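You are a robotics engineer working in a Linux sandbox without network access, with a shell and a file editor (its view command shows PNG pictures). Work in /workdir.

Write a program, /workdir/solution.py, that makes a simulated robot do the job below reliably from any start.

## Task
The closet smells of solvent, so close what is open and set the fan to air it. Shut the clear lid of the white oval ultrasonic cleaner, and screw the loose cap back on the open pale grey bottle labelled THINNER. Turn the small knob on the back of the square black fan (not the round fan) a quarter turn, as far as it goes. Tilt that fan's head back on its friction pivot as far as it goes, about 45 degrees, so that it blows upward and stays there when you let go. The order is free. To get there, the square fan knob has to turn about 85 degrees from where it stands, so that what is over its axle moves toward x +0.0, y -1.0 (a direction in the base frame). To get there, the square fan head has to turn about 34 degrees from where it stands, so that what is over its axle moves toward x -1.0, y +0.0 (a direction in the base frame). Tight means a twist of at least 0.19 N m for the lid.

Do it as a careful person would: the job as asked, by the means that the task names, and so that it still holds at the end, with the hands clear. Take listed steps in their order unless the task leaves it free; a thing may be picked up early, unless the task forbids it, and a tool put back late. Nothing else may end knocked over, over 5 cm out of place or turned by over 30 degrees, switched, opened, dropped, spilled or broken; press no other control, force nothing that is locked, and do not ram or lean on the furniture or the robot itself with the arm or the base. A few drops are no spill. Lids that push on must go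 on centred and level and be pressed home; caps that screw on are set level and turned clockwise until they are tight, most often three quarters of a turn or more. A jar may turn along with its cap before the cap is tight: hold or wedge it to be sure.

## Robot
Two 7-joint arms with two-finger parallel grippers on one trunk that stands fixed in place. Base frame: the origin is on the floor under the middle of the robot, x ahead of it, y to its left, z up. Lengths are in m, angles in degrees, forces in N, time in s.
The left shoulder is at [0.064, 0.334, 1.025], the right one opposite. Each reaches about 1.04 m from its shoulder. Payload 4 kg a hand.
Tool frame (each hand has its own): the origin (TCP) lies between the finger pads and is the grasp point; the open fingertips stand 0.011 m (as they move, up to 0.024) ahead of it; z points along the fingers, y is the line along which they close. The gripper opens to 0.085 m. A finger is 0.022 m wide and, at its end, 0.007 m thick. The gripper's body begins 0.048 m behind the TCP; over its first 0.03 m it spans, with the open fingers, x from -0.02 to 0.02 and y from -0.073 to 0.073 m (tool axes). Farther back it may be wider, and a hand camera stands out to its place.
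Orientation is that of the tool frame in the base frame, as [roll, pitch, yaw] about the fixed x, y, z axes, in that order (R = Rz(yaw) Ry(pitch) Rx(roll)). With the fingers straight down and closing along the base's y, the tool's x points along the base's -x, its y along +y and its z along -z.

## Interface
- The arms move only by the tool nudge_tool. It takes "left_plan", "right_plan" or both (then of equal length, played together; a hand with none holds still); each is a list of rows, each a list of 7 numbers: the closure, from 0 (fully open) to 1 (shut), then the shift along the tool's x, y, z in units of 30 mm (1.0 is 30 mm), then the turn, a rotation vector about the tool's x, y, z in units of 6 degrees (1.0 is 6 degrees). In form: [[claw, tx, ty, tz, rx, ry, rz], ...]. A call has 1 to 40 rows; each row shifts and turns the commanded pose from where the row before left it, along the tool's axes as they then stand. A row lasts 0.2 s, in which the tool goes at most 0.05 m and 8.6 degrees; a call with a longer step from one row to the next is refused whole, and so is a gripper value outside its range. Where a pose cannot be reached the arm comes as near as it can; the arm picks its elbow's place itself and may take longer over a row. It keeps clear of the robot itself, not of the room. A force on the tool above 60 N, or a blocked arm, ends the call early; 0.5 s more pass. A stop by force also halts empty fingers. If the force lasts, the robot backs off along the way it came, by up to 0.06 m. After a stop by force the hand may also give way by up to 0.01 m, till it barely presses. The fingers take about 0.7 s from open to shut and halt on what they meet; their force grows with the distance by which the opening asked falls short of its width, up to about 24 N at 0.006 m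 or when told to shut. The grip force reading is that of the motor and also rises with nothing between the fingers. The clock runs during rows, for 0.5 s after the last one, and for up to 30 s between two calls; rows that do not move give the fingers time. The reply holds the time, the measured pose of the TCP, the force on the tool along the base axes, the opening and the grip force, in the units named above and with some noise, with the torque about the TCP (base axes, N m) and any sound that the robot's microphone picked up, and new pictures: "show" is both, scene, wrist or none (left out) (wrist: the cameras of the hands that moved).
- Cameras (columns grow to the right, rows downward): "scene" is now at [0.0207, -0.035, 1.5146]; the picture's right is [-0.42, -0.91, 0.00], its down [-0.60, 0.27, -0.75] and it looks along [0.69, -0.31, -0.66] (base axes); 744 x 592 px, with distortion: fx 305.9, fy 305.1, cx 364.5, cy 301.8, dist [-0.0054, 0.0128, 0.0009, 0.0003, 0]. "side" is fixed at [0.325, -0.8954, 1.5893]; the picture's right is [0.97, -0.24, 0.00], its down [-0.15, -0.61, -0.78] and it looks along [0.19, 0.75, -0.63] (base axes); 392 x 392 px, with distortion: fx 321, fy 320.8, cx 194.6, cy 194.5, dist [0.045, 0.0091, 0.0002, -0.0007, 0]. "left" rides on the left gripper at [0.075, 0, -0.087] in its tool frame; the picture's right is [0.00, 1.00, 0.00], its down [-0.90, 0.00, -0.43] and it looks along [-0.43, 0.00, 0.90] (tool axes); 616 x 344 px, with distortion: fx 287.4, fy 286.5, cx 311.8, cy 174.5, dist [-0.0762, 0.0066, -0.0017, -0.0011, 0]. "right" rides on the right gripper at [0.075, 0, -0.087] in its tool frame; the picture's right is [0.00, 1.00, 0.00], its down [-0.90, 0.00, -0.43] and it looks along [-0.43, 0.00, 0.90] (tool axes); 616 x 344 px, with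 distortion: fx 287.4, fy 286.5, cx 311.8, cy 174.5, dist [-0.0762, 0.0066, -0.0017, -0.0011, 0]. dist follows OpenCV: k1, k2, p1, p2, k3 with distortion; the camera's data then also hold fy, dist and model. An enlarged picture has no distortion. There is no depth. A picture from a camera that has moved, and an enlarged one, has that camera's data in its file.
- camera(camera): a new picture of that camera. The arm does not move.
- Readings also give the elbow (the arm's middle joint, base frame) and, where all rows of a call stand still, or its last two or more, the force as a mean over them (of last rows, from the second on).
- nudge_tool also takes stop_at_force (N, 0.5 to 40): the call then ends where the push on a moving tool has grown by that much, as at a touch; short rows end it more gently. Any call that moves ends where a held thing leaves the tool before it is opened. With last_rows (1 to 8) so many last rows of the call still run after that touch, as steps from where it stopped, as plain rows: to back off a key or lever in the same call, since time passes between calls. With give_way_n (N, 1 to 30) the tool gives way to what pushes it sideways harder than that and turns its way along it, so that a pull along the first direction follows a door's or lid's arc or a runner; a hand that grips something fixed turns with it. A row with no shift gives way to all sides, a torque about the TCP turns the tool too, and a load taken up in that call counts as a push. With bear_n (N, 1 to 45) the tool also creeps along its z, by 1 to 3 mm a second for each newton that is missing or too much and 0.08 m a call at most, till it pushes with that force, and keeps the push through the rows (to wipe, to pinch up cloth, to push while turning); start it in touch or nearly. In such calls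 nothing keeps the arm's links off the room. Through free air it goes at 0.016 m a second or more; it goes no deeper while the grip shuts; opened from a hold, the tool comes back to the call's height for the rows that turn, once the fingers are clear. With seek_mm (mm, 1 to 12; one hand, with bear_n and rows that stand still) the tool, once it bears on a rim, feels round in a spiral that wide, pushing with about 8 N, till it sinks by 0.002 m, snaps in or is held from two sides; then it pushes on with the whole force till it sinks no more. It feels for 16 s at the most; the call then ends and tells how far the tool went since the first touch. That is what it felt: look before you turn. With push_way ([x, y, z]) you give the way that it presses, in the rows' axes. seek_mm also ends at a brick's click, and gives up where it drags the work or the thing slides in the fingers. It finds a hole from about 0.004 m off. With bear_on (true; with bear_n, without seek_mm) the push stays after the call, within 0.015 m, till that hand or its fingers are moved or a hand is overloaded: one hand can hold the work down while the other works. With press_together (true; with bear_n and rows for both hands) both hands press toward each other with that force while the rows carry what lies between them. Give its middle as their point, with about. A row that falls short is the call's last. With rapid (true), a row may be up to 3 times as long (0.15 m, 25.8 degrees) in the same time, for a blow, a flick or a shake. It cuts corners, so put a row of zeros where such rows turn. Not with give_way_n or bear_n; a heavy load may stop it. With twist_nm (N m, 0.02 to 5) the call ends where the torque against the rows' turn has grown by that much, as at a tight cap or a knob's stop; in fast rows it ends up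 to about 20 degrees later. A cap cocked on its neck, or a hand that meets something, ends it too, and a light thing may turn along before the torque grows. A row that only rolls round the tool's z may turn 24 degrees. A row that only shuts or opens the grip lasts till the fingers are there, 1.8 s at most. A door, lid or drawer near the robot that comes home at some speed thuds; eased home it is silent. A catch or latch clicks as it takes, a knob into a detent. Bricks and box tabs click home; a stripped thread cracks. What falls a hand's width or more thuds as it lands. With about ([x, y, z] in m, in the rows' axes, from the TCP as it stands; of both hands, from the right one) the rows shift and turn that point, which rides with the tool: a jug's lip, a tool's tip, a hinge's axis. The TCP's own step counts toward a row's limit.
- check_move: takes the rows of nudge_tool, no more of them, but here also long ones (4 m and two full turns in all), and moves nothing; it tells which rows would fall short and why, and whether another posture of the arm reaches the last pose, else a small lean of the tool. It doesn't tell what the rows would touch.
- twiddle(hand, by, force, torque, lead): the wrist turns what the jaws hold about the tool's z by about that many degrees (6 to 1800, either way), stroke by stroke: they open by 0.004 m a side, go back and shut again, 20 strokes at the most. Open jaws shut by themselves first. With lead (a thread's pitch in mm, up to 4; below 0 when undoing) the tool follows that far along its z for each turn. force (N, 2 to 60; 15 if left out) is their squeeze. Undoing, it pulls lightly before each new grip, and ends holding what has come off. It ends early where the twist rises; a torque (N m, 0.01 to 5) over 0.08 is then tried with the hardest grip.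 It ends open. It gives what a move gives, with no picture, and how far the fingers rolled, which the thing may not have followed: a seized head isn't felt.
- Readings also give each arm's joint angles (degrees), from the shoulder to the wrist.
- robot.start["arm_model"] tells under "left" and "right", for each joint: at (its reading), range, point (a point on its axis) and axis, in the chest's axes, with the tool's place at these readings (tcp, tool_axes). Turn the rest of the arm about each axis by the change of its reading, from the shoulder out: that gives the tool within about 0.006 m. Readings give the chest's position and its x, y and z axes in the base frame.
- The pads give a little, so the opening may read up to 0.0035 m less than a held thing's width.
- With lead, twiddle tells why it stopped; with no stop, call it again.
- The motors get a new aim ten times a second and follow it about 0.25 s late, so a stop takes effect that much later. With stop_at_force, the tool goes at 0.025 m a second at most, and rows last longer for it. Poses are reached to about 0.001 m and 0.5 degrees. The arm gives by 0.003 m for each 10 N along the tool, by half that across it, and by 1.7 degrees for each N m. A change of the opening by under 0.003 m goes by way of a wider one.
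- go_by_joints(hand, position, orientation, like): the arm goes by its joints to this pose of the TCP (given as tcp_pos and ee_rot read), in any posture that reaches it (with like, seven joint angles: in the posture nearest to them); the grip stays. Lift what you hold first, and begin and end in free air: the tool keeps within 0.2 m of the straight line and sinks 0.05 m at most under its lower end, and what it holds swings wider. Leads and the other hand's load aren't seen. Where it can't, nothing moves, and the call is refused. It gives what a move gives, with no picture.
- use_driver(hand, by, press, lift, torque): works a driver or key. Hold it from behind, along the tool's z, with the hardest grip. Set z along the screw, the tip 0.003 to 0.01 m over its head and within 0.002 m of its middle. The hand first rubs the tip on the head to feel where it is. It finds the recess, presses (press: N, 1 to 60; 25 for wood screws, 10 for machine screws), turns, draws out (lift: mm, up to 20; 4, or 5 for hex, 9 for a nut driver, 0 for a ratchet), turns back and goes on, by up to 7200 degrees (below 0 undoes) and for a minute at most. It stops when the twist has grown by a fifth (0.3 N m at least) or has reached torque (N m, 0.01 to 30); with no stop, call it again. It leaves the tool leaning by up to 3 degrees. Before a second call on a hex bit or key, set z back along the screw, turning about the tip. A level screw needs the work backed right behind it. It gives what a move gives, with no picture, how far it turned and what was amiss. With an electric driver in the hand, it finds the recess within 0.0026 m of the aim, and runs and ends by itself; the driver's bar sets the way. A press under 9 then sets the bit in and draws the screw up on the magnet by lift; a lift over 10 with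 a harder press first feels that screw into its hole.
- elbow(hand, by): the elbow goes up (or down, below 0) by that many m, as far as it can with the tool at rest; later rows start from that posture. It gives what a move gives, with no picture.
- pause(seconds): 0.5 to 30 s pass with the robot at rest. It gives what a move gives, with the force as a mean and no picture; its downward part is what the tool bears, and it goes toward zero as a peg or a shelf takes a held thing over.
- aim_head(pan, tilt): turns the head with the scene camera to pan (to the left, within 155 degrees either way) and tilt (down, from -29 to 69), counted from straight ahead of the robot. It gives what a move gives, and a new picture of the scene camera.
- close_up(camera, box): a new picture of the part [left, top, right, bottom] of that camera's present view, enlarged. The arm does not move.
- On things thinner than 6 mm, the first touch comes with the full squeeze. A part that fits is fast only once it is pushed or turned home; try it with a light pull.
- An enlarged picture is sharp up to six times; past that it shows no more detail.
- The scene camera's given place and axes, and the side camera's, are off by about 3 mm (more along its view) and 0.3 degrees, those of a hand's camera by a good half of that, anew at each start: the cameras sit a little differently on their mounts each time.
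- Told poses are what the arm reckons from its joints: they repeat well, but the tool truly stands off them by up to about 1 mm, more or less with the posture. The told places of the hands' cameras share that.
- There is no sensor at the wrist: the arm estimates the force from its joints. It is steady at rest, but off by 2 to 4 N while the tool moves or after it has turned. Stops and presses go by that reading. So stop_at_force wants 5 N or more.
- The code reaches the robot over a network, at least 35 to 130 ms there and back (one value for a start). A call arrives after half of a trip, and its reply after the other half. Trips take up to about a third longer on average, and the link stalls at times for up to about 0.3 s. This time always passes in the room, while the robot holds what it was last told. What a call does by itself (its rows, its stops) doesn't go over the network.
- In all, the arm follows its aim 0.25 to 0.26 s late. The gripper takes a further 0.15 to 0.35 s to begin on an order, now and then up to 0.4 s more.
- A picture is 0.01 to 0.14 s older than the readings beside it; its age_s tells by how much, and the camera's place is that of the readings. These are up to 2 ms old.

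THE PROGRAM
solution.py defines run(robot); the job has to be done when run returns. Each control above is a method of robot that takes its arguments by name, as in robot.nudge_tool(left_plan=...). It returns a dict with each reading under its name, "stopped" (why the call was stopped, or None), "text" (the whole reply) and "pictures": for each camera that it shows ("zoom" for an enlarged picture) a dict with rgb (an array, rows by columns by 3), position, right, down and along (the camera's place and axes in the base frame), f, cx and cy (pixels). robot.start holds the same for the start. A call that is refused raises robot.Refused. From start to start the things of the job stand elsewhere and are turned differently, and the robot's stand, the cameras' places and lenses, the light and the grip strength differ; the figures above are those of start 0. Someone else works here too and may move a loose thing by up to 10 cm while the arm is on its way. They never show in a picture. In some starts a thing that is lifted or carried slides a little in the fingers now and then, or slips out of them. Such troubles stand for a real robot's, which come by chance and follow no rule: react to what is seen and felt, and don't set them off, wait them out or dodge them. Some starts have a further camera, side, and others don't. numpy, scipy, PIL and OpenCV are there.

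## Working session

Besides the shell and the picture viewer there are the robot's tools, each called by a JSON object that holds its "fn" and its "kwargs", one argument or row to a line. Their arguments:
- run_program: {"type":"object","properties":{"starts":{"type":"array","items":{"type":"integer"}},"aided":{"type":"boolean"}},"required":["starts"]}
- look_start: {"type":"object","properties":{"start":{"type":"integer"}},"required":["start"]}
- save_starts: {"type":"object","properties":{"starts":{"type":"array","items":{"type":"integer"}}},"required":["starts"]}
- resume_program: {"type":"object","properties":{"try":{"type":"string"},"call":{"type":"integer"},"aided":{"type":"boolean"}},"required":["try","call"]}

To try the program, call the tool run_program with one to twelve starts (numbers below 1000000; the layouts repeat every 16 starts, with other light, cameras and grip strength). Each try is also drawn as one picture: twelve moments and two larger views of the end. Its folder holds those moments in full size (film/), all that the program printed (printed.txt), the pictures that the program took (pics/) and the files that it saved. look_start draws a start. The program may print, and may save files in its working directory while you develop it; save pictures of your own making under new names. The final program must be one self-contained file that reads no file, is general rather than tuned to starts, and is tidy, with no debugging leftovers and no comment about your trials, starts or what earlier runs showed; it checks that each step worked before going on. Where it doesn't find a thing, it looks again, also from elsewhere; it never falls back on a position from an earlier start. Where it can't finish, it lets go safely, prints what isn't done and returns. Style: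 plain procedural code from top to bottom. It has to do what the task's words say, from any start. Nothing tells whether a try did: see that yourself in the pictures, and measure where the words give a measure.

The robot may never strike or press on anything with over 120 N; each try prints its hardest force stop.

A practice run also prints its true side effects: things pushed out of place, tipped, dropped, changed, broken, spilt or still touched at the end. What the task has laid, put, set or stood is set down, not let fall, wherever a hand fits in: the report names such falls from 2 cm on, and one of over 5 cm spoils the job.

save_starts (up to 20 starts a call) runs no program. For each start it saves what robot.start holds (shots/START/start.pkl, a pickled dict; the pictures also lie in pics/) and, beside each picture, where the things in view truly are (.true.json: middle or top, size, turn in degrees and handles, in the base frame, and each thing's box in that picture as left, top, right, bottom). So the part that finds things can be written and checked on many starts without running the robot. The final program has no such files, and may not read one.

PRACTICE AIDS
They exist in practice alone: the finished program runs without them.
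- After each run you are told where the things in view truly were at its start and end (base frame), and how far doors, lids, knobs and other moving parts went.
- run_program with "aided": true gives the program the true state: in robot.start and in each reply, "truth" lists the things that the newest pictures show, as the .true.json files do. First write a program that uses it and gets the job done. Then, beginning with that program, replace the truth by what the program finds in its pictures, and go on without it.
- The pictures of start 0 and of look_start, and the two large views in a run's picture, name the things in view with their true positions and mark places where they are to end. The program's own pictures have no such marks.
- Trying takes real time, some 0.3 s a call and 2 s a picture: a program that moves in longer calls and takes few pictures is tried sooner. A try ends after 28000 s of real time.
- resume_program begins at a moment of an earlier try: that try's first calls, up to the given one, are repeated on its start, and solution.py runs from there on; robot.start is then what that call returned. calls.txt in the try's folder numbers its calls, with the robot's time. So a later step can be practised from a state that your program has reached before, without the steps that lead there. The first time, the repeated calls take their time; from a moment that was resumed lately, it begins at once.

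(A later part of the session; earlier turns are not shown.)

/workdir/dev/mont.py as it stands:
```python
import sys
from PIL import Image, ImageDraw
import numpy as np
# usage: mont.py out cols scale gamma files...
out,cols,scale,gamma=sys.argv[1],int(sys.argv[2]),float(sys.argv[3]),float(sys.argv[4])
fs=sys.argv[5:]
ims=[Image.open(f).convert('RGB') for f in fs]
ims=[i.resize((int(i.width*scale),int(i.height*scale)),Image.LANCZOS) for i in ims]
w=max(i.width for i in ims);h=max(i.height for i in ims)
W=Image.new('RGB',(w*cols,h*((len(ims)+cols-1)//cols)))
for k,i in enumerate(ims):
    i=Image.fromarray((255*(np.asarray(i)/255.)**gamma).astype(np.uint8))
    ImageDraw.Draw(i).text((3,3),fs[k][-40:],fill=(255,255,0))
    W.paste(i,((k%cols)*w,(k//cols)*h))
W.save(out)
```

```bash
cd /workdir; cat runs/011_start8/printed.txt | cut -c1-260; ls runs/011_start8/pics | grep png | tr '\n' ' '
```

```text
like [  1.   4.  -0.  84.   0.  93. 134.]
joints t 2.9 p [0.3997, 0.3206, 1.15] r [-179.9, 0.2, -135.0] F [-1.6, 0.7, -1.5] M [0.0, -0.15, 0.01] w 0.0853 0.1 q [6.7, 3.2, 5.7, 84.1, -0.3, 92.5, 134.0] stop None []
like [-8.  7.  0. 74. -0. 99.  8.]
joints t 11.8 p [0.4197, -0.3798, 1.1798] r [-180.0, -0.1, 0.1] F [-2.2, 1.7, -5.6] M [-0.97, -0.56, 0.52] w 0.0853 0.1 q [-8.9, 7.1, -1.0, 74.3, 0.1, 98.5, 8.0] stop None []
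move t 12.9 p [0.5001, -0.4006, 1.2] r [180.0, 0.1, 0.0] F [-2.9, 3.0, -3.6] M [-1.11, -0.61, 0.6] w 0.0853 0.2 q [-9.2, 20.2, 0.1, 53.3, 0.0, 106.7, 9.4] stop None []
move t 17.0 p [0.3126, 0.0832, 1.0089] r [-179.8, 24.8, 164.6] F [-0.3, 2.1, -1.9] M [-0.24, -0.23, -0.25] w 0.0592 0.1 q [25.0, -3.3, -31.4, 122.3, 21.0, 43.2, 125.7] stop None []
   TRUE lid {'centre': [0.4, 0.06, 0.811], 'yaw': -90.0, 'tilt': 0}
   TRUE thinner bottle {'centre': [0.465, 0.042, 0.894], 'yaw': 6.0, 'tilt': 0}
move t 18.7 p [0.3746, 0.067, 0.8724] r [179.9, 25.1, 164.4] F [-1.0, 0.5, -0.2] M [-0.25, 0.01, 0.07] w 0.0592 0.2 q [41.3, 19.4, -11.1, 130.2, 62.4, 20.3, 87.0] stop None []
   TRUE lid {'centre': [0.4, 0.06, 0.811], 'yaw': -90.0, 'tilt': 0}
   TRUE thinner bottle {'centre': [0.465, 0.042, 0.894], 'yaw': 6.0, 'tilt': 0}
move t 20.6 p [0.3956, 0.0609, 0.8277] r [180.0, 25.1, 164.5] F [-2.1, -0.6, -3.6] M [-0.08, -0.48, 0.07] w 0.0592 0.1 q [48.1, 27.3, 0.1, 130.1, 85.6, 13.2, 64.5] stop None []
grip 0 t 22.4 p [0.3956, 0.0612, 0.8279] r [179.9, 25.1, 164.4] F [-1.5, -0.4, -2.2] M [-0.05, -0.35, 0.05] w 0.0303 23.5 q [48.1, 27.3, 0.1, 130.1, 85.6, 13.2, 64.6] stop None []
   TRUE lid {'centre': [0.4, 0.061, 0.811], 'yaw': -90.0, 'tilt': 0}
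   TRUE thinner bottle {'centre': [0.465, 0.042, 0.894], 'yaw': 6.0, 'tilt': 0}
move t 25.3 p [0.4615, 0.0416, 1.0524] r [-179.7, 24.8, 174.9] F [-0.9, -0.2, 0.1] M [-0.09, -0.06, 0.01] w 0.0303 24.2 q [19.7, 15.1, -32.5, 95.8, 30.5, 56.5, 121.4] stop None []
   TRUE lid {'centre': [0.466, 0.041, 1.035], 'yaw': -80.0, 'tilt': 0}
   TRUE thinner bottle {'centre': [0.465, 0.042, 0.894], 'yaw': 6.0, 'tilt': 0}
off [0.0033 0.001  0.0171] [ 0.0032 -0.0001  0.0177]
move t 26.8 p [0.4605, 0.0428, 1.0243] r [179.9, 25.1, 175.3] F [-1.9, 2.2, 0.4] M [-0.37, -0.2, -0.09] w 0.0303 23.8 q [21.1, 16.5, -31.4, 99.6, 33.7, 52.6, 116.9] stop None []
   TRUE lid {'centre': [0.465, 0.043, 1.007], 'yaw': -80.0, 'tilt': 0}
   TRUE thinner bottle {'centre': [0.465, 0.042, 0.894], 'yaw': 6.0, 'tilt': 0}
seat t 29.3 p [0.461, 0.0423, 1.0158] r [179.9, 25.1, 174.8] F [1.2, -1.5, -1.3] M [0.26, 0.19, 0.09] w 0.0303 23.7 q [21.2, 17.0, -31.3, 100.6, 34.5, 51.2, 116.3] stop stopped in row 9 (left hand): the force on the tool changed by as much as was asked; the co
   TRUE lid {'centre': [0.466, 0.042, 0.999], 'yaw': -80.0, 'tilt': 0}
   TRUE thinner bottle {'centre': [0.465, 0.042, 0.894], 'yaw': 6.0, 'tilt': 0}
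grip 0.055 t 30.5 p [0.4604, 0.0429, 1.0158] r [179.9, 25.1, 174.8] F [0.2, -2.3, -1.5] M [0.36, 0.0, 0.18] w 0.0558 0.1 q [21.1, 16.9, -31.3, 100.8, 34.4, 51.1, 116.4] stop None []
move t 31.9 p [0.463, 0.0408, 1.0292] r [179.9, 9.6, -164.9] F [0.8, 0.3, -1.7] M [0.13, 0.21, -0.1] w 0.0558 0.0 q [21.4, 25.5, -29.6, 81.3, 21.9, 73.0, 110.9] stop None []
move t 37.0 p [0.464, -0.1098, 0.9401] r [-179.5, -75.1, 54.8] F [-1.8, 0.1, -6.6] M [-0.26, -1.02, 0.3] w 0.0853 0.0 q [-51.9, 86.0, -80.7, 145.0, -8.1, -37.6, 95.3] stop None ['right hand out of reach, approached as far as the arm can: row 13 (row 13: joint 
   TRUE lid {'centre': [0.465, 0.042, 0.983], 'yaw': -81.0, 'tilt': 0}
   TRUE thinner bottle {'centre': [0.465, 0.042, 0.894], 'yaw': 6.0, 'tilt': 0}
move t 38.1 p [0.4637, -0.101, 0.9346] r [-179.3, -75.0, 54.6] F [-0.4, 0.5, -7.1] M [-0.02, -0.88, 0.6] w 0.0853 0.1 q [-49.9, 88.4, -81.2, 145.1, -9.5, -40.3, 97.8] stop None ['right hand out of reach, approached as far as the arm can: row 2 (row 2: joint 4 
grip 0 t 39.8 p [0.4637, -0.1011, 0.9346] r [-179.4, -75.0, 54.7] F [-0.2, 0.2, -7.6] M [-0.01, -0.9, 0.52] w 0.0 19.6 q [-49.9, 88.3, -81.2, 145.1, -9.4, -40.3, 97.8] stop None []
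   TRUE lid {'centre': [0.465, 0.042, 0.983], 'yaw': -81.0, 'tilt': 0}
   TRUE thinner bottle {'centre': [0.465, 0.042, 0.894], 'yaw': 6.0, 'tilt': 0}
move t 41.3 p [0.4623, 0.042, 0.9981] r [179.9, 10.2, -165.0] F [0.8, 0.0, -2.0] M [0.13, 0.11, 0.13] w 0.0558 0.2 q [21.8, 26.4, -29.0, 85.9, 23.4, 67.7, 108.9] stop None []
grip 0 t 43.3 p [0.4623, 0.0419, 0.9986] r [179.9, 10.2, -165.0] F [0.3, 0.2, -2.6] M [0.05, 0.04, 0.09] w 0.0303 23.7 q [21.7, 26.4, -29.1, 85.9, 23.4, 67.6, 108.9] stop None []
stroke 0 t 45.1 p [0.4641, 0.0433, 0.9982] r [179.8, 10.2, 150.3] F [1.0, -0.2, 3.0] M [0.17, 0.1, -0.1] w 0.0303 24.2 q [7.4, 26.7, -43.0, 89.8, 23.7, 61.8, 154.2] stop None []
twist 0.12
grip 0.04 t 46.7 p [0.464, 0.0434, 0.9982] r [179.8, 10.2, 150.3] F [1.3, -1.4, -3.0] M [0.17, 0.13, -0.14] w 0.0394 0.1 q [7.4, 26.6, -43.0, 89.9, 23.7, 61.8, 154.2] stop None []
released 0.23
move t 48.4 p [0.463, 0.0417, 0.995] r [-179.6, 9.6, -164.9] F [0.4, 0.1, -2.2] M [0.03, 0.01, 0.04] w 0.0394 0.1 q [20.8, 26.7, -29.8, 86.1, 23.1, 67.1, 109.1] stop None []
grip 0 t 49.7 p [0.4629, 0.0415, 0.9952] r [-179.6, 9.6, -165.0] F [0.3, -0.5, -1.3] M [0.16, 0.02, 0.06] w 0.0309 23.7 q [20.8, 26.7, -29.8, 86.1, 23.2, 67.1, 109.2] stop None []
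stroke 1 t 51.4 p [0.464, 0.0426, 0.9949] r [-179.9, 10.1, 150.0] F [1.2, -2.1, 4.9] M [0.26, -0.06, 0.02] w 0.0309 23.9 q [6.9, 27.1, -43.8, 90.1, 24.1, 61.5, 154.2] stop None []
twist 0.09
grip 0.04 t 53.1 p [0.464, 0.0426, 0.9948] r [-179.9, 10.1, 149.9] F [0.7, -1.1, -1.9] M [0.09, 0.0, -0.01] w 0.0401 0.1 q [6.8, 27.1, -43.8, 90.1, 24.1, 61.5, 154.3] stop None []
released 0.06
move t 54.9 p [0.4623, 0.0416, 0.9906] r [179.9, 10.0, -164.8] F [0.1, 0.2, -1.5] M [0.05, 0.14, -0.12] w 0.0401 0.1 q [21.2, 27.0, -29.9, 86.6, 24.1, 66.8, 107.9] stop None []
grip 0 t 56.0 p [0.4622, 0.0412, 0.9907] r [179.9, 10.1, -164.9] F [0.6, 0.0, -0.8] M [0.06, 0.19, -0.12] w 0.0303 23.6 q [21.2, 27.0, -29.9, 86.6, 24.1, 66.8, 108.0] stop None []
stroke 2 t 57.8 p [0.4637, 0.0438, 0.9903] r [179.5, 9.9, 149.5] F [0.4, -0.8, 4.1] M [0.31, -0.13, -0.09] w 0.0303 24.4 q [7.1, 27.6, -44.0, 90.4, 25.1, 61.5, 153.7] stop None []
twist 0.09
grip 0.04 t 59.4 p [0.4637, 0.0439, 0.9904] r [179.5, 9.9, 149.4] F [0.5, -2.0, -2.5] M [0.17, -0.03, -0.14] w 0.0405 0.1 q [7.0, 27.6, -44.1, 90.4, 25.1, 61.5, 153.8] stop None []
released 0.12
move t 61.2 p [0.4622, 0.0409, 0.9857] r [-179.8, 9.6, -164.6] F [-1.5, -1.7, -3.2] M [0.37, -0.25, -0.09] w 0.0405 0.1 q [20.7, 27.4, -30.3, 87.0, 24.0, 66.1, 107.7] stop None []
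grip 0 t 62.3 p [0.4619, 0.0419, 0.9862] r [-179.8, 9.6, -164.7] F [0.3, -1.3, -2.1] M [0.26, -0.01, -0.1] w 0.0299 23.2 q [20.5, 27.3, -30.3, 87.1, 24.0, 66.0, 107.8] stop None []
stroke 3 t 64.1 p [0.4633, 0.042, 0.9853] r [179.7, 10.1, 149.7] F [1.1, -1.8, 3.0] M [0.19, 0.34, -0.11] w 0.0299 23.6 q [6.8, 28.0, -44.5, 91.1, 25.7, 60.5, 152.9] stop None []
twist 0.26
grip 0.04 t 65.7 p [0.4632, 0.0421, 0.9853] r [179.7, 10.0, 149.8] F [1.0, -0.5, -2.6] M [0.0, 0.16, -0.19] w 0.0401 0.0 q [6.9, 28.0, -44.5, 91.0, 25.7, 60.6, 152.7] stop None []
released 0.2
move t 67.4 p [0.4633, 0.0418, 0.9824] r [-179.6, 10.0, -164.5] F [1.0, -1.0, -2.2] M [0.36, 0.13, 0.09] w 0.0401 0.1 q [20.4, 27.4, -30.6, 87.8, 24.6, 65.1, 107.2] stop None []
grip 0 t 68.6 p [0.4632, 0.0415, 0.9824] r [-179.4, 9.9, -165.0] F [0.4, -1.0, -2.0] M [0.15, -0.02, 0.1] w 0.0303 23.7 q [20.2, 27.4, -30.8, 87.9, 24.6, 64.9, 107.7] stop None []
stroke 4 t 69.5 p [0.4626, 0.0429, 0.9823] r [179.6, 10.0, -179.8] F [-1.1, -1.1, 0.1] M [0.27, -0.13, 0.04] w 0.0303 23.7 q [16.5, 27.2, -34.8, 89.4, 25.7, 63.3, 121.6] stop None []
twist 0.02
stroke 4 t 70.5 p [0.4643, 0.0425, 0.9823] r [179.8, 10.1, 164.9] F [0.4, 0.0, 5.7] M [0.11, -0.02, 0.07] w 0.0303 23.9 q [11.4, 27.5, -39.8, 90.7, 26.0, 61.1, 137.1] stop None []
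twist 0.04
stroke 4 t 71.5 p [0.4625, 0.0436, 0.9822] r [-180.0, 10.0, 149.8] F [0.6, -0.6, 5.0] M [0.3, 0.07, 0.0] w 0.0303 23.6 q [6.0, 28.2, -45.2, 91.7, 25.9, 60.0, 152.6] stop None []
twist -0.04
grip 0.04 t 73.0 p [0.4623, 0.0438, 0.9822] r [-180.0, 10.0, 149.7] F [0.9, -1.9, -2.5] M [0.13, 0.04, -0.05] w 0.0405 0.0 q [6.0, 28.1, -45.2, 91.8, 26.0, 60.0, 152.7] stop None []
released -0.03
move t 74.8 p [0.4631, 0.0411, 0.978] r [-179.9, 9.5, -164.7] F [-1.3, -1.8, -1.5] M [0.37, -0.13, 0.02] w 0.0405 0.0 q [20.3, 28.1, -30.9, 87.7, 24.9, 65.2, 107.1] stop None []
grip 0 t 76.0 p [0.463, 0.0408, 0.9795] r [-179.8, 9.6, -164.7] F [0.0, -2.1, -0.3] M [0.4, 0.1, -0.02] w 0.0313 23.8 q [20.2, 28.0, -31.0, 87.5, 24.8, 65.3, 107.2] stop None []
stroke 5 t 76.9 p [0.4625, 0.042, 0.9798] r [179.9, 10.1, 179.9] F [-0.3, -0.2, 0.6] M [0.15, 0.07, -0.04] w 0.0309 23.7 q [16.1, 27.4, -35.3, 89.9, 26.0, 62.6, 121.5] stop None []
twist -0.03
stroke 5 t 77.9 p [0.4642, 0.0422, 0.98] r [179.9, 10.2, 164.9] F [1.6, 0.0, 4.9] M [0.12, 0.1, -0.01] w 0.0309 23.9 q [11.2, 27.7, -40.1, 91.1, 26.4, 60.6, 136.6] stop None []
twist -0.07
stroke 5 t 78.8 p [0.4628, 0.0435, 0.98] r [179.9, 10.1, 150.4] F [1.2, -2.6, 5.3] M [0.42, 0.04, -0.01] w 0.0309 23.9 q [6.1, 28.4, -45.3, 91.9, 26.5, 59.7, 151.6] stop None []
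twist -0.03
grip 0.04 t 80.6 p [0.4628, 0.0436, 0.98] r [179.9, 10.0, 150.3] F [1.4, -2.5, -2.3] M [0.23, 0.1, -0.05] w 0.0405 0.1 q [6.1, 28.5, -45.4, 91.9, 26.5, 59.8, 151.6] stop None []
released -0.07
move t 82.4 p [0.4624, 0.0403, 0.9768] r [180.0, 9.6, -165.0] F [0.2, -0.8, -1.3] M [0.24, 0.11, -0.08] w 0.0405 0.0 q [20.2, 28.3, -31.3, 87.7, 25.2, 65.2, 107.0] stop None []
grip 0 t 83.5 p [0.4625, 0.0406, 0.9772] r [179.9, 9.6, -165.1] F [0.3, -0.5, -0.3] M [0.3, 0.13, -0.04] w 0.032 23.7 q [20.2, 28.3, -31.3, 87.7, 25.3, 65.3, 107.0] stop None []
stroke 6 t 84.5 p [0.4632, 0.0422, 0.9787] r [-179.8, 10.5, -180.0] F [-0.4, -1.6, 0.7] M [0.04, -0.15, -0.11] w 0.0313 23.5 q [15.6, 27.2, -35.8, 90.5, 26.3, 61.7, 121.2] stop None []
twist -0.05
stroke 6 t 85.4 p [0.4634, 0.0418, 0.9788] r [-180.0, 9.9, 164.9] F [2.8, -1.6, 5.9] M [0.06, 0.37, -0.05] w 0.0309 24.0 q [10.8, 27.9, -40.7, 91.1, 26.5, 60.7, 136.5] stop None []
twist -0.04
stroke 6 t 86.4 p [0.4627, 0.0439, 0.9789] r [-180.0, 9.8, 150.0] F [0.8, -2.1, 3.8] M [0.31, -0.13, -0.04] w 0.0309 23.7 q [5.7, 28.8, -45.9, 91.8, 26.7, 60.0, 151.7] stop None []
twist 0.19
grip 0.04 t 88.0 p [0.4626, 0.044, 0.9788] r [180.0, 9.8, 149.9] F [0.7, -2.6, -2.4] M [0.28, -0.11, -0.08] w 0.0405 0.1 q [5.7, 28.8, -46.0, 91.8, 26.7, 60.0, 151.9] stop None []
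released 0.19
move t 89.9 p [0.463, 0.0417, 0.9763] r [180.0, 9.8, -164.8] F [-0.6, -0.7, -2.2] M [0.3, -0.01, 0.02] w 0.0405 0.1 q [20.0, 28.3, -31.6, 88.0, 25.7, 65.0, 106.4] stop None []
grip 0 t 91.2 p [0.463, 0.0415, 0.9762] r [180.0, 9.8, -164.8] F [-0.3, -0.9, -2.0] M [0.28, 0.02, 0.02] w 0.0333 23.6 q [19.9, 28.3, -31.6, 88.1, 25.7, 64.9, 106.5] stop None []
stroke 7 t 92.2 p [0.4632, 0.0415, 0.9774] r [-179.9, 10.2, 179.9] F [-1.1, -2.5, 4.0] M [0.41, -0.06, 0.08] w 0.0323 23.5 q [15.5, 27.7, -36.1, 90.2, 26.6, 62.1, 121.0] stop None []
twist -0.02
stroke 7 t 93.1 p [0.4628, 0.0429, 0.9782] r [-179.9, 10.1, 165.2] F [0.0, -2.1, 4.9] M [0.33, -0.15, 0.01] w 0.032 23.9 q [10.5, 27.8, -41.0, 91.6, 26.8, 60.4, 135.9] stop None []
twist -0.12
stroke 7 t 94.2 p [0.4637, 0.0429, 0.9785] r [179.8, 10.0, 149.8] F [-0.4, 0.9, 7.7] M [-0.02, -0.15, 0.01] w 0.0316 23.9 q [5.7, 29.0, -46.2, 91.8, 27.4, 60.0, 151.3] stop None []
twist -0.12
grip 0.04 t 96.1 p [0.4636, 0.043, 0.9786] r [179.8, 10.0, 149.7] F [0.8, -0.7, -2.1] M [0.08, -0.04, 0.06] w 0.0401 0.0 q [5.7, 29.0, -46.3, 91.8, 27.3, 60.0, 151.5] stop None []
released -0.01
move t 97.9 p [0.4619, 0.0418, 0.9743] r [179.9, 9.7, -164.8] F [0.9, -1.7, -4.1] M [0.38, 0.02, -0.12] w 0.0401 0.1 q [19.8, 28.4, -32.0, 88.2, 25.9, 64.9, 106.1] stop None []
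grip 0 t 99.1 p [0.462, 0.0413, 0.9747] r [180.0, 9.8, -164.8] F [1.1, -2.8, -2.0] M [0.37, 0.07, -0.12] w 0.0337 24.3 q [19.8, 28.4, -32.0, 88.2, 25.9, 64.9, 106.1] stop None []
stroke 8 t 100.0 p [0.463, 0.0432, 0.9756] r [179.8, 10.2, 179.8] F [2.4, -1.0, 5.0] M [0.29, 0.29, -0.04] w 0.0326 23.7 q [15.3, 27.8, -36.4, 90.4, 27.0, 62.2, 120.7] stop None []
twist -0.11
stroke 8 t 101.0 p [0.4639, 0.0421, 0.9759] r [-179.7, 9.8, 165.2] F [2.5, -2.1, 4.3] M [-0.04, 0.17, -0.03] w 0.0326 23.8 q [10.2, 28.4, -41.5, 91.3, 27.0, 60.4, 135.9] stop None []
twist -0.3
stroke 8 t 102.0 p [0.4624, 0.0427, 0.9763] r [179.9, 10.3, 150.0] F [0.1, -3.4, 2.6] M [0.23, 0.01, -0.08] w 0.0323 23.9 q [5.5, 29.0, -46.6, 92.5, 27.8, 59.2, 150.6] stop None []
twist -0.41
grip 0.04 t 103.5 p [0.4623, 0.0427, 0.9762] r [179.9, 10.3, 150.0] F [0.8, -2.5, -3.1] M [0.21, 0.05, -0.11] w 0.0401 0.0 q [5.4, 29.0, -46.6, 92.6, 27.8, 59.2, 150.7] stop None []
released -0.45
move t 105.3 p [0.4632, 0.0419, 0.9731] r [179.6, 9.6, -165.1] F [-0.9, -1.8, -1.6] M [0.26, -0.04, 0.11] w 0.0401 0.1 q [19.6, 28.9, -32.3, 87.9, 26.2, 65.2, 106.3] stop None []
grip 0 t 106.5 p [0.4633, 0.0417, 0.9734] r [179.7, 9.6, -165.2] F [0.7, -2.3, -2.5] M [0.34, 0.18, 0.12] w 0.0354 23.7 q [19.5, 28.8, -32.3, 87.9, 26.2, 65.2, 106.4] stop None []
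stroke 9 t 107.5 p [0.4633, 0.0423, 0.9742] r [179.6, 10.3, 179.9] F [2.2, -0.4, 1.4] M [0.24, 0.31, 0.11] w 0.0343 23.6 q [15.5, 28.1, -36.6, 90.4, 27.6, 62.3, 120.2] stop None []
twist -0.07
stroke 9 t 108.5 p [0.4629, 0.042, 0.9751] r [-179.7, 10.1, 165.2] F [-0.6, -0.1, 4.9] M [0.14, -0.14, 0.04] w 0.0337 23.7 q [10.0, 28.3, -41.8, 91.8, 27.4, 60.0, 135.5] stop None []
twist -0.06
stroke 9 t 109.4 p [0.4634, 0.0428, 0.9757] r [-179.8, 10.4, 149.8] F [1.9, -1.8, 7.1] M [0.13, 0.01, -0.11] w 0.0333 23.2 q [4.8, 29.2, -47.2, 92.6, 27.9, 59.0, 150.9] stop None []
twist -0.19
grip 0.04 t 111.0 p [0.4635, 0.0428, 0.9757] r [-179.9, 10.4, 149.8] F [0.6, -0.9, -0.1] M [0.08, -0.03, -0.15] w 0.0394 0.1 q [4.8, 29.2, -47.2, 92.6, 28.0, 59.0, 150.9] stop None []
released -0.15
move t 112.8 p [0.4619, 0.0418, 0.9713] r [179.7, 9.7, -164.7] F [-1.0, -2.3, -1.4] M [0.36, -0.1, -0.07] w 0.0401 0.3 q [19.6, 28.8, -32.5, 88.4, 26.5, 64.9, 105.4] stop None []
move t 114.1 p [0.4626, 0.0432, 1.0296] r [179.7, 10.0, 169.7] F [0.3, -2.4, -2.1] M [0.43, 0.1, -0.05] w 0.0598 0.0 q [11.3, 25.5, -41.5, 84.6, 24.7, 69.6, 134.0] stop None []
   TRUE lid {'centre': [0.467, 0.041, 0.982], 'yaw': -170.0, 'tilt': 0}
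   TRUE thinner bottle {'centre': [0.467, 0.041, 0.894], 'yaw': 37.0, 'tilt': 0}
grip 0.085 t 116.0 p [0.4637, -0.1009, 0.9346] r [-179.4, -75.0, 54.7] F [-1.5, -0.6, -6.8] M [0.11, -0.88, 0.37] w 0.0853 0.2 q [-49.9, 88.2, -81.1, 145.1, -9.3, -40.3, 97.6] stop None []
move t 117.0 p [0.4625, -0.0843, 0.9277] r [-179.3, -75.0, 55.2] F [-1.8, 1.1, -6.3] M [-0.08, -0.91, 0.18] w 0.0853 0.0 q [-46.5, 91.8, -82.1, 145.0, -11.0, -44.0, 101.3] stop None ['right hand out of reach, approached as far as the arm can: row 2 (row 2: joi
move t 119.3 p [0.4013, 0.3208, 1.1486] r [-179.8, 0.0, -135.0] F [-0.8, -0.5, -2.8] M [0.23, -0.06, 0.15] w 0.0598 0.0 q [-22.2, 4.8, -26.0, 83.2, 2.0, 92.4, 131.4] stop None []
   TRUE lid {'centre': [0.467, 0.041, 0.982], 'yaw': -170.0, 'tilt': 0}
   TRUE thinner bottle {'centre': [0.467, 0.041, 0.894], 'yaw': 37.0, 'tilt': 0}
move t 123.9 p [0.5014, -0.399, 1.1998] r [180.0, -0.1, -0.2] F [-2.5, 2.7, -3.9] M [-1.02, -0.51, 0.51] w 0.0853 0.1 q [-24.2, 22.3, -28.1, 52.6, 10.8, 107.1, 0.9] stop None []
move t 129.6 p [0.5945, -0.3379, 1.1115] r [140.0, 0.0, 90.1] F [-1.9, 1.1, -2.4] M [-0.97, -0.77, 0.58] w 0.0853 0.1 q [-39.8, 7.9, -43.1, 101.7, 11.2, 32.7, 81.8] stop None []
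move t 131.6 p [0.8138, -0.2863, 1.104] r [135.2, 0.1, 89.9] F [-4.8, 2.4, 0.4] M [-1.05, -0.67, 0.12] w 0.0598 0.5 q [-10.3, 35.9, -29.2, 66.3, 35.3, 39.7, 63.7] stop None []
move t 133.3 p [0.8125, -0.2869, 1.0571] r [135.1, 0.0, 90.4] F [-1.8, 2.7, -1.6] M [-1.08, -0.5, 0.31] w 0.0598 0.1 q [-9.9, 36.9, -26.4, 72.9, 37.6, 31.8, 60.1] stop None []
   TRUE ultrasonic cleaner lid {'centre': [0.818, -0.287, 0.99], 'now': 94.0}
move t 135.2 p [0.7678, -0.2869, 1.0549] r [134.9, 0.0, 89.8] F [-2.4, 2.3, -2.5] M [-0.78, -0.78, 0.27] w 0.0598 0.1 q [-10.0, 30.8, -24.2, 83.6, 38.6, 26.8, 55.3] stop None []
grip 0.025 t 136.6 p [0.7677, -0.2871, 1.0553] r [134.9, 0.0, 89.8] F [-2.8, 1.7, -1.5] M [-0.58, -0.89, 0.29] w 0.0252 0.0 q [-10.1, 30.7, -24.2, 83.5, 38.6, 26.9, 55.4] stop None []
   TRUE ultrasonic cleaner lid {'centre': [0.818, -0.287, 0.99], 'now': 94.0}
move t 139.4 p [0.6759, -0.2865, 0.943] r [134.9, -0.1, 89.9] F [-3.7, 2.5, -1.6] M [-1.01, -0.83, 0.29] w 0.0252 0.1 q [20.8, 27.9, 20.2, 112.2, 49.9, -5.9, 31.5] stop None []
   TRUE ultrasonic cleaner lid {'centre': [0.818, -0.287, 0.99], 'now': 94.0}
move t 141.9 p [0.6502, -0.2867, 0.94] r [134.9, 0.0, 89.9] F [-2.3, 3.2, -2.9] M [-1.09, -0.98, 0.19] w 0.0252 0.1 q [26.9, 26.6, 27.4, 117.3, 46.4, -9.6, 34.0] stop None []
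   TRUE ultrasonic cleaner lid {'centre': [0.818, -0.287, 0.99], 'now': 94.0}
move t 144.3 p [0.5964, -0.3371, 1.1113] r [140.2, -0.2, 90.5] F [-1.5, 1.8, -3.0] M [-0.76, -0.65, 0.47] w 0.0252 0.1 q [-42.4, 8.9, -46.4, 101.1, 12.5, 33.2, 81.1] stop None []
   TRUE ultrasonic cleaner lid {'centre': [0.818, -0.287, 0.99], 'now': 94.0}
move t 147.6 p [0.5002, -0.3989, 1.2013] r [180.0, -0.1, -0.4] F [-1.9, 2.7, -5.8] M [-0.9, -0.34, 0.58] w 0.0853 0.1 q [-23.4, 22.0, -26.5, 52.6, 10.1, 107.2, 1.3] stop None []
   TRUE ultrasonic cleaner lid {'centre': [0.818, -0.287, 0.99], 'now': 94.0}
move t 149.6 p [0.3847, -0.5717, 1.0597] r [179.7, -21.9, 0.2] F [-2.6, 3.0, -5.0] M [-1.14, -0.86, 0.55] w 0.0853 0.0 q [-61.1, 3.1, -12.6, 105.1, -18.2, 58.0, 56.5] stop None []
   TRUE square fan {'centre': [0.47, -0.57, 0.853], 'yaw': 90.0, 'tilt': 0}
move t 153.3 p [0.4167, -0.5182, 0.9398] r [121.0, -11.1, 5.3] F [-1.6, 2.4, -0.4] M [-1.0, -0.37, 0.85] w 0.0381 0.1 q [-0.4, 30.8, -18.3, 130.7, 79.5, 71.2, -82.5] stop None []
move t 154.5 p [0.4275, -0.5192, 0.9411] r [121.1, -11.1, 5.3] F [-1.7, 2.9, -0.6] M [-1.21, -0.47, 0.68] w 0.0381 0.1 q [-0.8, 31.1, -18.0, 128.8, 79.5, 71.2, -80.8] stop None []
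grip 0.016 t 155.6 p [0.4272, -0.5191, 0.9407] r [121.5, -11.3, 5.3] F [-1.7, 3.9, -1.4] M [-1.26, -0.48, 0.78] w 0.0184 4.7 q [-1.0, 30.8, -18.1, 129.0, 79.6, 70.7, -80.9] stop None []
knob t 160.7 p [0.426, -0.5367, 0.9448] r [-137.3, -12.8, -4.4] F [-2.7, 2.1, -3.9] M [-0.28, -0.43, 0.25] w 0.0184 6.5 q [-84.2, 51.4, -56.1, 87.8, -1.4, 73.3, 36.5] stop None []
grip 0.04 t 161.8 p [0.426, -0.5367, 0.9449] r [-137.8, -12.6, -4.3] F [-1.4, 2.7, -6.8] M [-0.34, -0.47, 0.1] w 0.0401 0.0 q [-84.0, 51.0, -56.0, 87.9, -1.2, 73.2, 36.3] stop None []
move t 164.2 p [0.3842, -0.5706, 1.0587] r [-179.6, -21.9, -0.2] F [-3.3, 4.0, -5.2] M [-1.24, -0.96, 0.12] w 0.0401 0.1 q [-110.1, 10.9, -70.0, 104.0, -5.3, 56.1, 44.1] stop None []
grip 0.085 t 165.6 p [0.3846, -0.5702, 1.0597] r [-179.6, -21.9, -0.2] F [-2.8, 2.7, -5.6] M [-1.17, -0.96, 0.39] w 0.0853 0.0 q [-110.0, 10.8, -70.0, 103.8, -5.4, 56.2, 44.1] stop None []
   TRUE square fan knob {'centre': [0.436, -0.53, 0.938], 'now': 89.5}
   TRUE square fan {'centre': [0.467, -0.57, 0.853], 'yaw': 92.0, 'tilt': 0}
   TRUE square fan head {'centre': [0.469, -0.57, 0.895], 'now': 3.5}
move t 167.6 p [0.4999, -0.3998, 1.2009] r [179.8, 0.0, 0.1] F [-3.2, 4.5, -4.5] M [-1.36, -0.8, 0.62] w 0.0853 0.2 q [-35.7, 27.5, -55.8, 52.0, 24.1, 110.0, -8.1] stop None []
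move t 170.8 p [0.4497, -0.5704, 1.0324] r [171.7, -0.2, 91.9] F [-2.2, 1.9, -3.9] M [-0.72, -0.54, 0.23] w 0.0853 0.0 q [-80.9, 42.1, -86.2, 88.2, 42.3, 80.5, 86.8] stop None []
   TRUE square fan {'centre': [0.467, -0.57, 0.853], 'yaw': 92.0, 'tilt': 0}
move t 172.6 p [0.4603, -0.5701, 0.957] r [172.2, 0.1, 91.7] F [-2.9, 2.0, -1.9] M [-0.84, -0.53, 0.5] w 0.0853 0.2 q [-77.7, 46.9, -80.6, 95.4, 48.4, 71.7, 81.6] stop None []
grip 0.0 t 174.5 p [0.4601, -0.5701, 0.9575] r [172.2, 0.1, 91.8] F [-0.3, 4.1, -1.1] M [-1.3, -0.46, 0.41] w 0.0439 23.9 q [-77.8, 46.9, -80.7, 95.4, 48.3, 71.8, 81.7] stop None []
tilt 24 t 176.2 p [0.4438, -0.5707, 0.9533] r [155.8, 0.1, 91.4] F [-0.4, 2.8, 2.9] M [-0.83, -0.62, 0.44] w 0.0439 23.4 q [-95.7, 46.9, -88.6, 112.1, 54.0, 50.2, 79.3] stop None []
tilt 36 t 177.8 p [0.4327, -0.5714, 0.9474] r [143.7, 0.2, 91.6] F [-2.1, 1.8, 4.7] M [-1.1, -0.81, 0.38] w 0.0439 23.8 q [-106.6, 49.4, -89.9, 122.9, 63.0, 33.5, 76.4] stop None []
tilt 44 t 179.1 p [0.4257, -0.5714, 0.9417] r [135.5, -0.1, 92.0] F [0.0, 1.8, 4.3] M [-0.95, -0.88, 0.28] w 0.0439 23.6 q [-112.2, 51.7, -86.9, 129.1, 73.5, 21.2, 72.2] stop None []
tilt 48 t 180.3 p [0.4225, -0.5713, 0.9403] r [132.9, 0.0, 91.8] F [-4.0, -0.1, 16.2] M [-1.03, -0.47, 0.15] w 0.0439 23.9 q [-113.7, 50.9, -84.1, 131.2, 78.6, 15.3, 69.0] stop None []
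grip 0.085 t 183.3 p [0.4223, -0.571, 0.9403] r [133.3, 0.0, 91.8] F [-1.2, 2.0, -2.3] M [-0.9, -0.61, 0.27] w 0.0853 0.1 q [-113.7, 50.9, -84.7, 131.0, 77.6, 16.3, 69.6] stop None []
move t 185.8 p [0.4159, -0.5724, 1.0334] r [159.6, -0.3, 91.7] F [-2.2, 2.5, -2.4] M [-0.74, -0.73, 0.17] w 0.0853 0.0 q [-100.7, 43.0, -98.8, 102.5, 43.1, 66.4, 87.3] stop None []
move t 188.0 p [0.4999, -0.3995, 1.1999] r [-180.0, -0.1, 90.0] F [-1.4, 1.5, -3.8] M [-0.82, -0.32, 0.34] w 0.0853 0.1 q [-40.2, 33.4, -74.9, 51.9, 35.4, 113.8, 74.1] stop None []
   TRUE square fan knob {'centre': [0.414, -0.531, 0.907], 'now': 89.5}
   TRUE square fan {'centre': [0.467, -0.571, 0.853], 'yaw': 92.0, 'tilt': 0}
   TRUE square fan head {'centre': [0.468, -0.571, 0.896], 'now': 45.0}
000_left.png 000_right.png 000_scene.png 000_side.png 005_scene.png 006_zoom.png 008_left.png 010_left.png 011_zoom.png 015_zoom.png 017_left.png 018_zoom.png 021_left.png 022_zoom.png 024_zoom.png 030_right.png 033_left.png 034_zoom.png 102_left.png 103_zoom.png 107_zoom.png 110_scene.png 111_zoom.png 112_zoom.png 113_zoom.png 114_zoom.png 116_right.png 120_right.png 121_zoom.png 124_right.png 126_right.png 127_zoom.png 130_right.png 132_right.png 134_zoom.png 137_right.png 138_zoom.png 147_zoom.png 149_zoom.png 152_right.png 162_right.png 164_zoom.png 
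```

```bash
cd /workdir; for s in 7 2; do echo == $s; grep -E "twist|released|MOVED|LOST|TRUE (lid|thinner)|reach|seat" runs/011_start$s/printed.txt | cut -c1-130 | tr '\n' ';' | sed 's/   TRUE//g; s/centre//g' ; echo; done; cd runs/011_start8/pics; python3 /workdir/dev/mont.py /workdir/dev/a.png 3 0.8 1 116_right.png 120_right.png 124_right.png 121_zoom.png 127_zoom.png 114_zoom.png
```

```text
== 7
 lid {'': [0.5, 0.06, 0.811], 'yaw': -90.0, 'tilt': 0}; thinner bottle {'': [0.563, 0.007, 0.894], 'yaw': -78.0, 'tilt': 0}; lid {'': [0.5, 0.06, 0.811], 'yaw': -90.0, 'tilt': 0}; thinner bottle {'': [0.563, 0.007, 0.894], 'yaw': -78.0, 'tilt': 0}; lid {'': [0.5, 0.06, 0.811], 'yaw': -90.0, 'tilt': 0}; thinner bottle {'': [0.563, 0.007, 0.894], 'yaw': -78.0, 'tilt': 0}; lid {'': [0.562, 0.006, 1.035], 'yaw': -55.0, 'tilt': 1}; thinner bottle {'': [0.563, 0.007, 0.894], 'yaw': -78.0, 'tilt': 0}; lid {'': [0.564, 0.008, 1.007], 'yaw': -55.0, 'tilt': 0}; thinner bottle {'': [0.563, 0.007, 0.894], 'yaw': -78.0, 'tilt': 0};seat t 30.9 p [0.5578, 0.008, 0.9999] r [-179.7, 25.0, 175.4] F [-2.0, 1.3, 1.2] M [-0.14, -0.53, -0.15] w 0.0304 35.5 q [16.0, 32; lid {'': [0.563, 0.008, 0.984], 'yaw': -55.0, 'tilt': 0}; thinner bottle {'': [0.563, 0.007, 0.894], 'yaw': -78.0, 'tilt': 0}; lid {'': [0.563, 0.007, 0.983], 'yaw': -55.0, 'tilt': 0}; thinner bottle {'': [0.563, 0.007, 0.894], 'yaw': -78.0, 'tilt': 0}; lid {'': [0.564, 0.007, 0.984], 'yaw': -56.0, 'tilt': 0}; thinner bottle {'': [0.564, 0.007, 0.894], 'yaw': -79.0, 'tilt': 0};twist -0.09;released 0.08;twist -0.02;released -0.06;twist 0.06;released 0.06;twist 0.01;released -0.01;twist -0.08;twist -0.03;twist -0.27;released -0.2;twist -0.02;twist 0.26;twist 0.4;released -0.1; lid {'': [0.564, 0.007, 0.981], 'yaw': 34.0, 'tilt': 0};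 thinner bottle {'': [0.564, 0.007, 0.894], 'yaw': -79.0, 'tilt': 0}; lid {'': [0.564, 0.007, 0.98], 'yaw': 34.0, 'tilt': 0}; thinner bottle {'': [0.564, 0.007, 0.894], 'yaw': -79.0, 'tilt': 0};
== 2
 lid {'': [0.45, 0.06, 0.811], 'yaw': -90.0, 'tilt': 0}; thinner bottle {'': [0.545, 0.026, 0.894], 'yaw': -56.0, 'tilt': 0}; lid {'': [0.45, 0.06, 0.811], 'yaw': -90.0, 'tilt': 0}; thinner bottle {'': [0.545, 0.026, 0.894], 'yaw': -56.0, 'tilt': 0}; lid {'': [0.45, 0.059, 0.811], 'yaw': -90.0, 'tilt': 0}; thinner bottle {'': [0.545, 0.026, 0.894], 'yaw': -56.0, 'tilt': 0}; lid {'': [0.545, 0.027, 1.035], 'yaw': -75.0, 'tilt': 0}; thinner bottle {'': [0.545, 0.026, 0.894], 'yaw': -56.0, 'tilt': 0}; lid {'': [0.546, 0.026, 1.007], 'yaw': -76.0, 'tilt': 0}; thinner bottle {'': [0.545, 0.026, 0.894], 'yaw': -56.0, 'tilt': 0};seat t 30.2 p [0.5399, 0.026, 1.0003] r [-179.8, 25.0, 175.3] F [0.0, 0.4, 5.1] M [0.12, 0.14, 0.12] w 0.0304 20.8 q [23.3, 26.0, ; lid {'': [0.545, 0.024, 0.984], 'yaw': -75.0, 'tilt': 0}; thinner bottle {'': [0.545, 0.024, 0.894], 'yaw': -56.0, 'tilt': 0}; lid {'': [0.544, 0.024, 0.983], 'yaw': -75.0, 'tilt': 0}; thinner bottle {'': [0.544, 0.024, 0.894], 'yaw': -56.0, 'tilt': 0}; lid {'': [0.544, 0.025, 0.984], 'yaw': -75.0, 'tilt': 0}; thinner bottle {'': [0.544, 0.025, 0.894], 'yaw': -55.0, 'tilt': 0};twist 0.02;released -0.27;twist -0.03;released -0.15;twist -0.06;released -0.17;twist -0.1;released -0.13;twist 0.03;twist 0.21;twist 0.03;released 0.15;twist 0.17;twist 0.23;twist 0.17;released -0.17;twist 0.38;released 0.05; lid {'': [0.543, 0.025, 0.981], 'yaw': 28.0, 'tilt': 0}; thinner bottle {'': [0.543, 0.025, 0.894], 'yaw': -54.0, 'tilt': 0}; lid {'': [0.543, 0.025, 0.981], 'yaw': 28.0, 'tilt': 0}; thinner bottle {'': [0.543, 0.025, 0.894], 'yaw':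 -54.0, 'tilt': 0};
```

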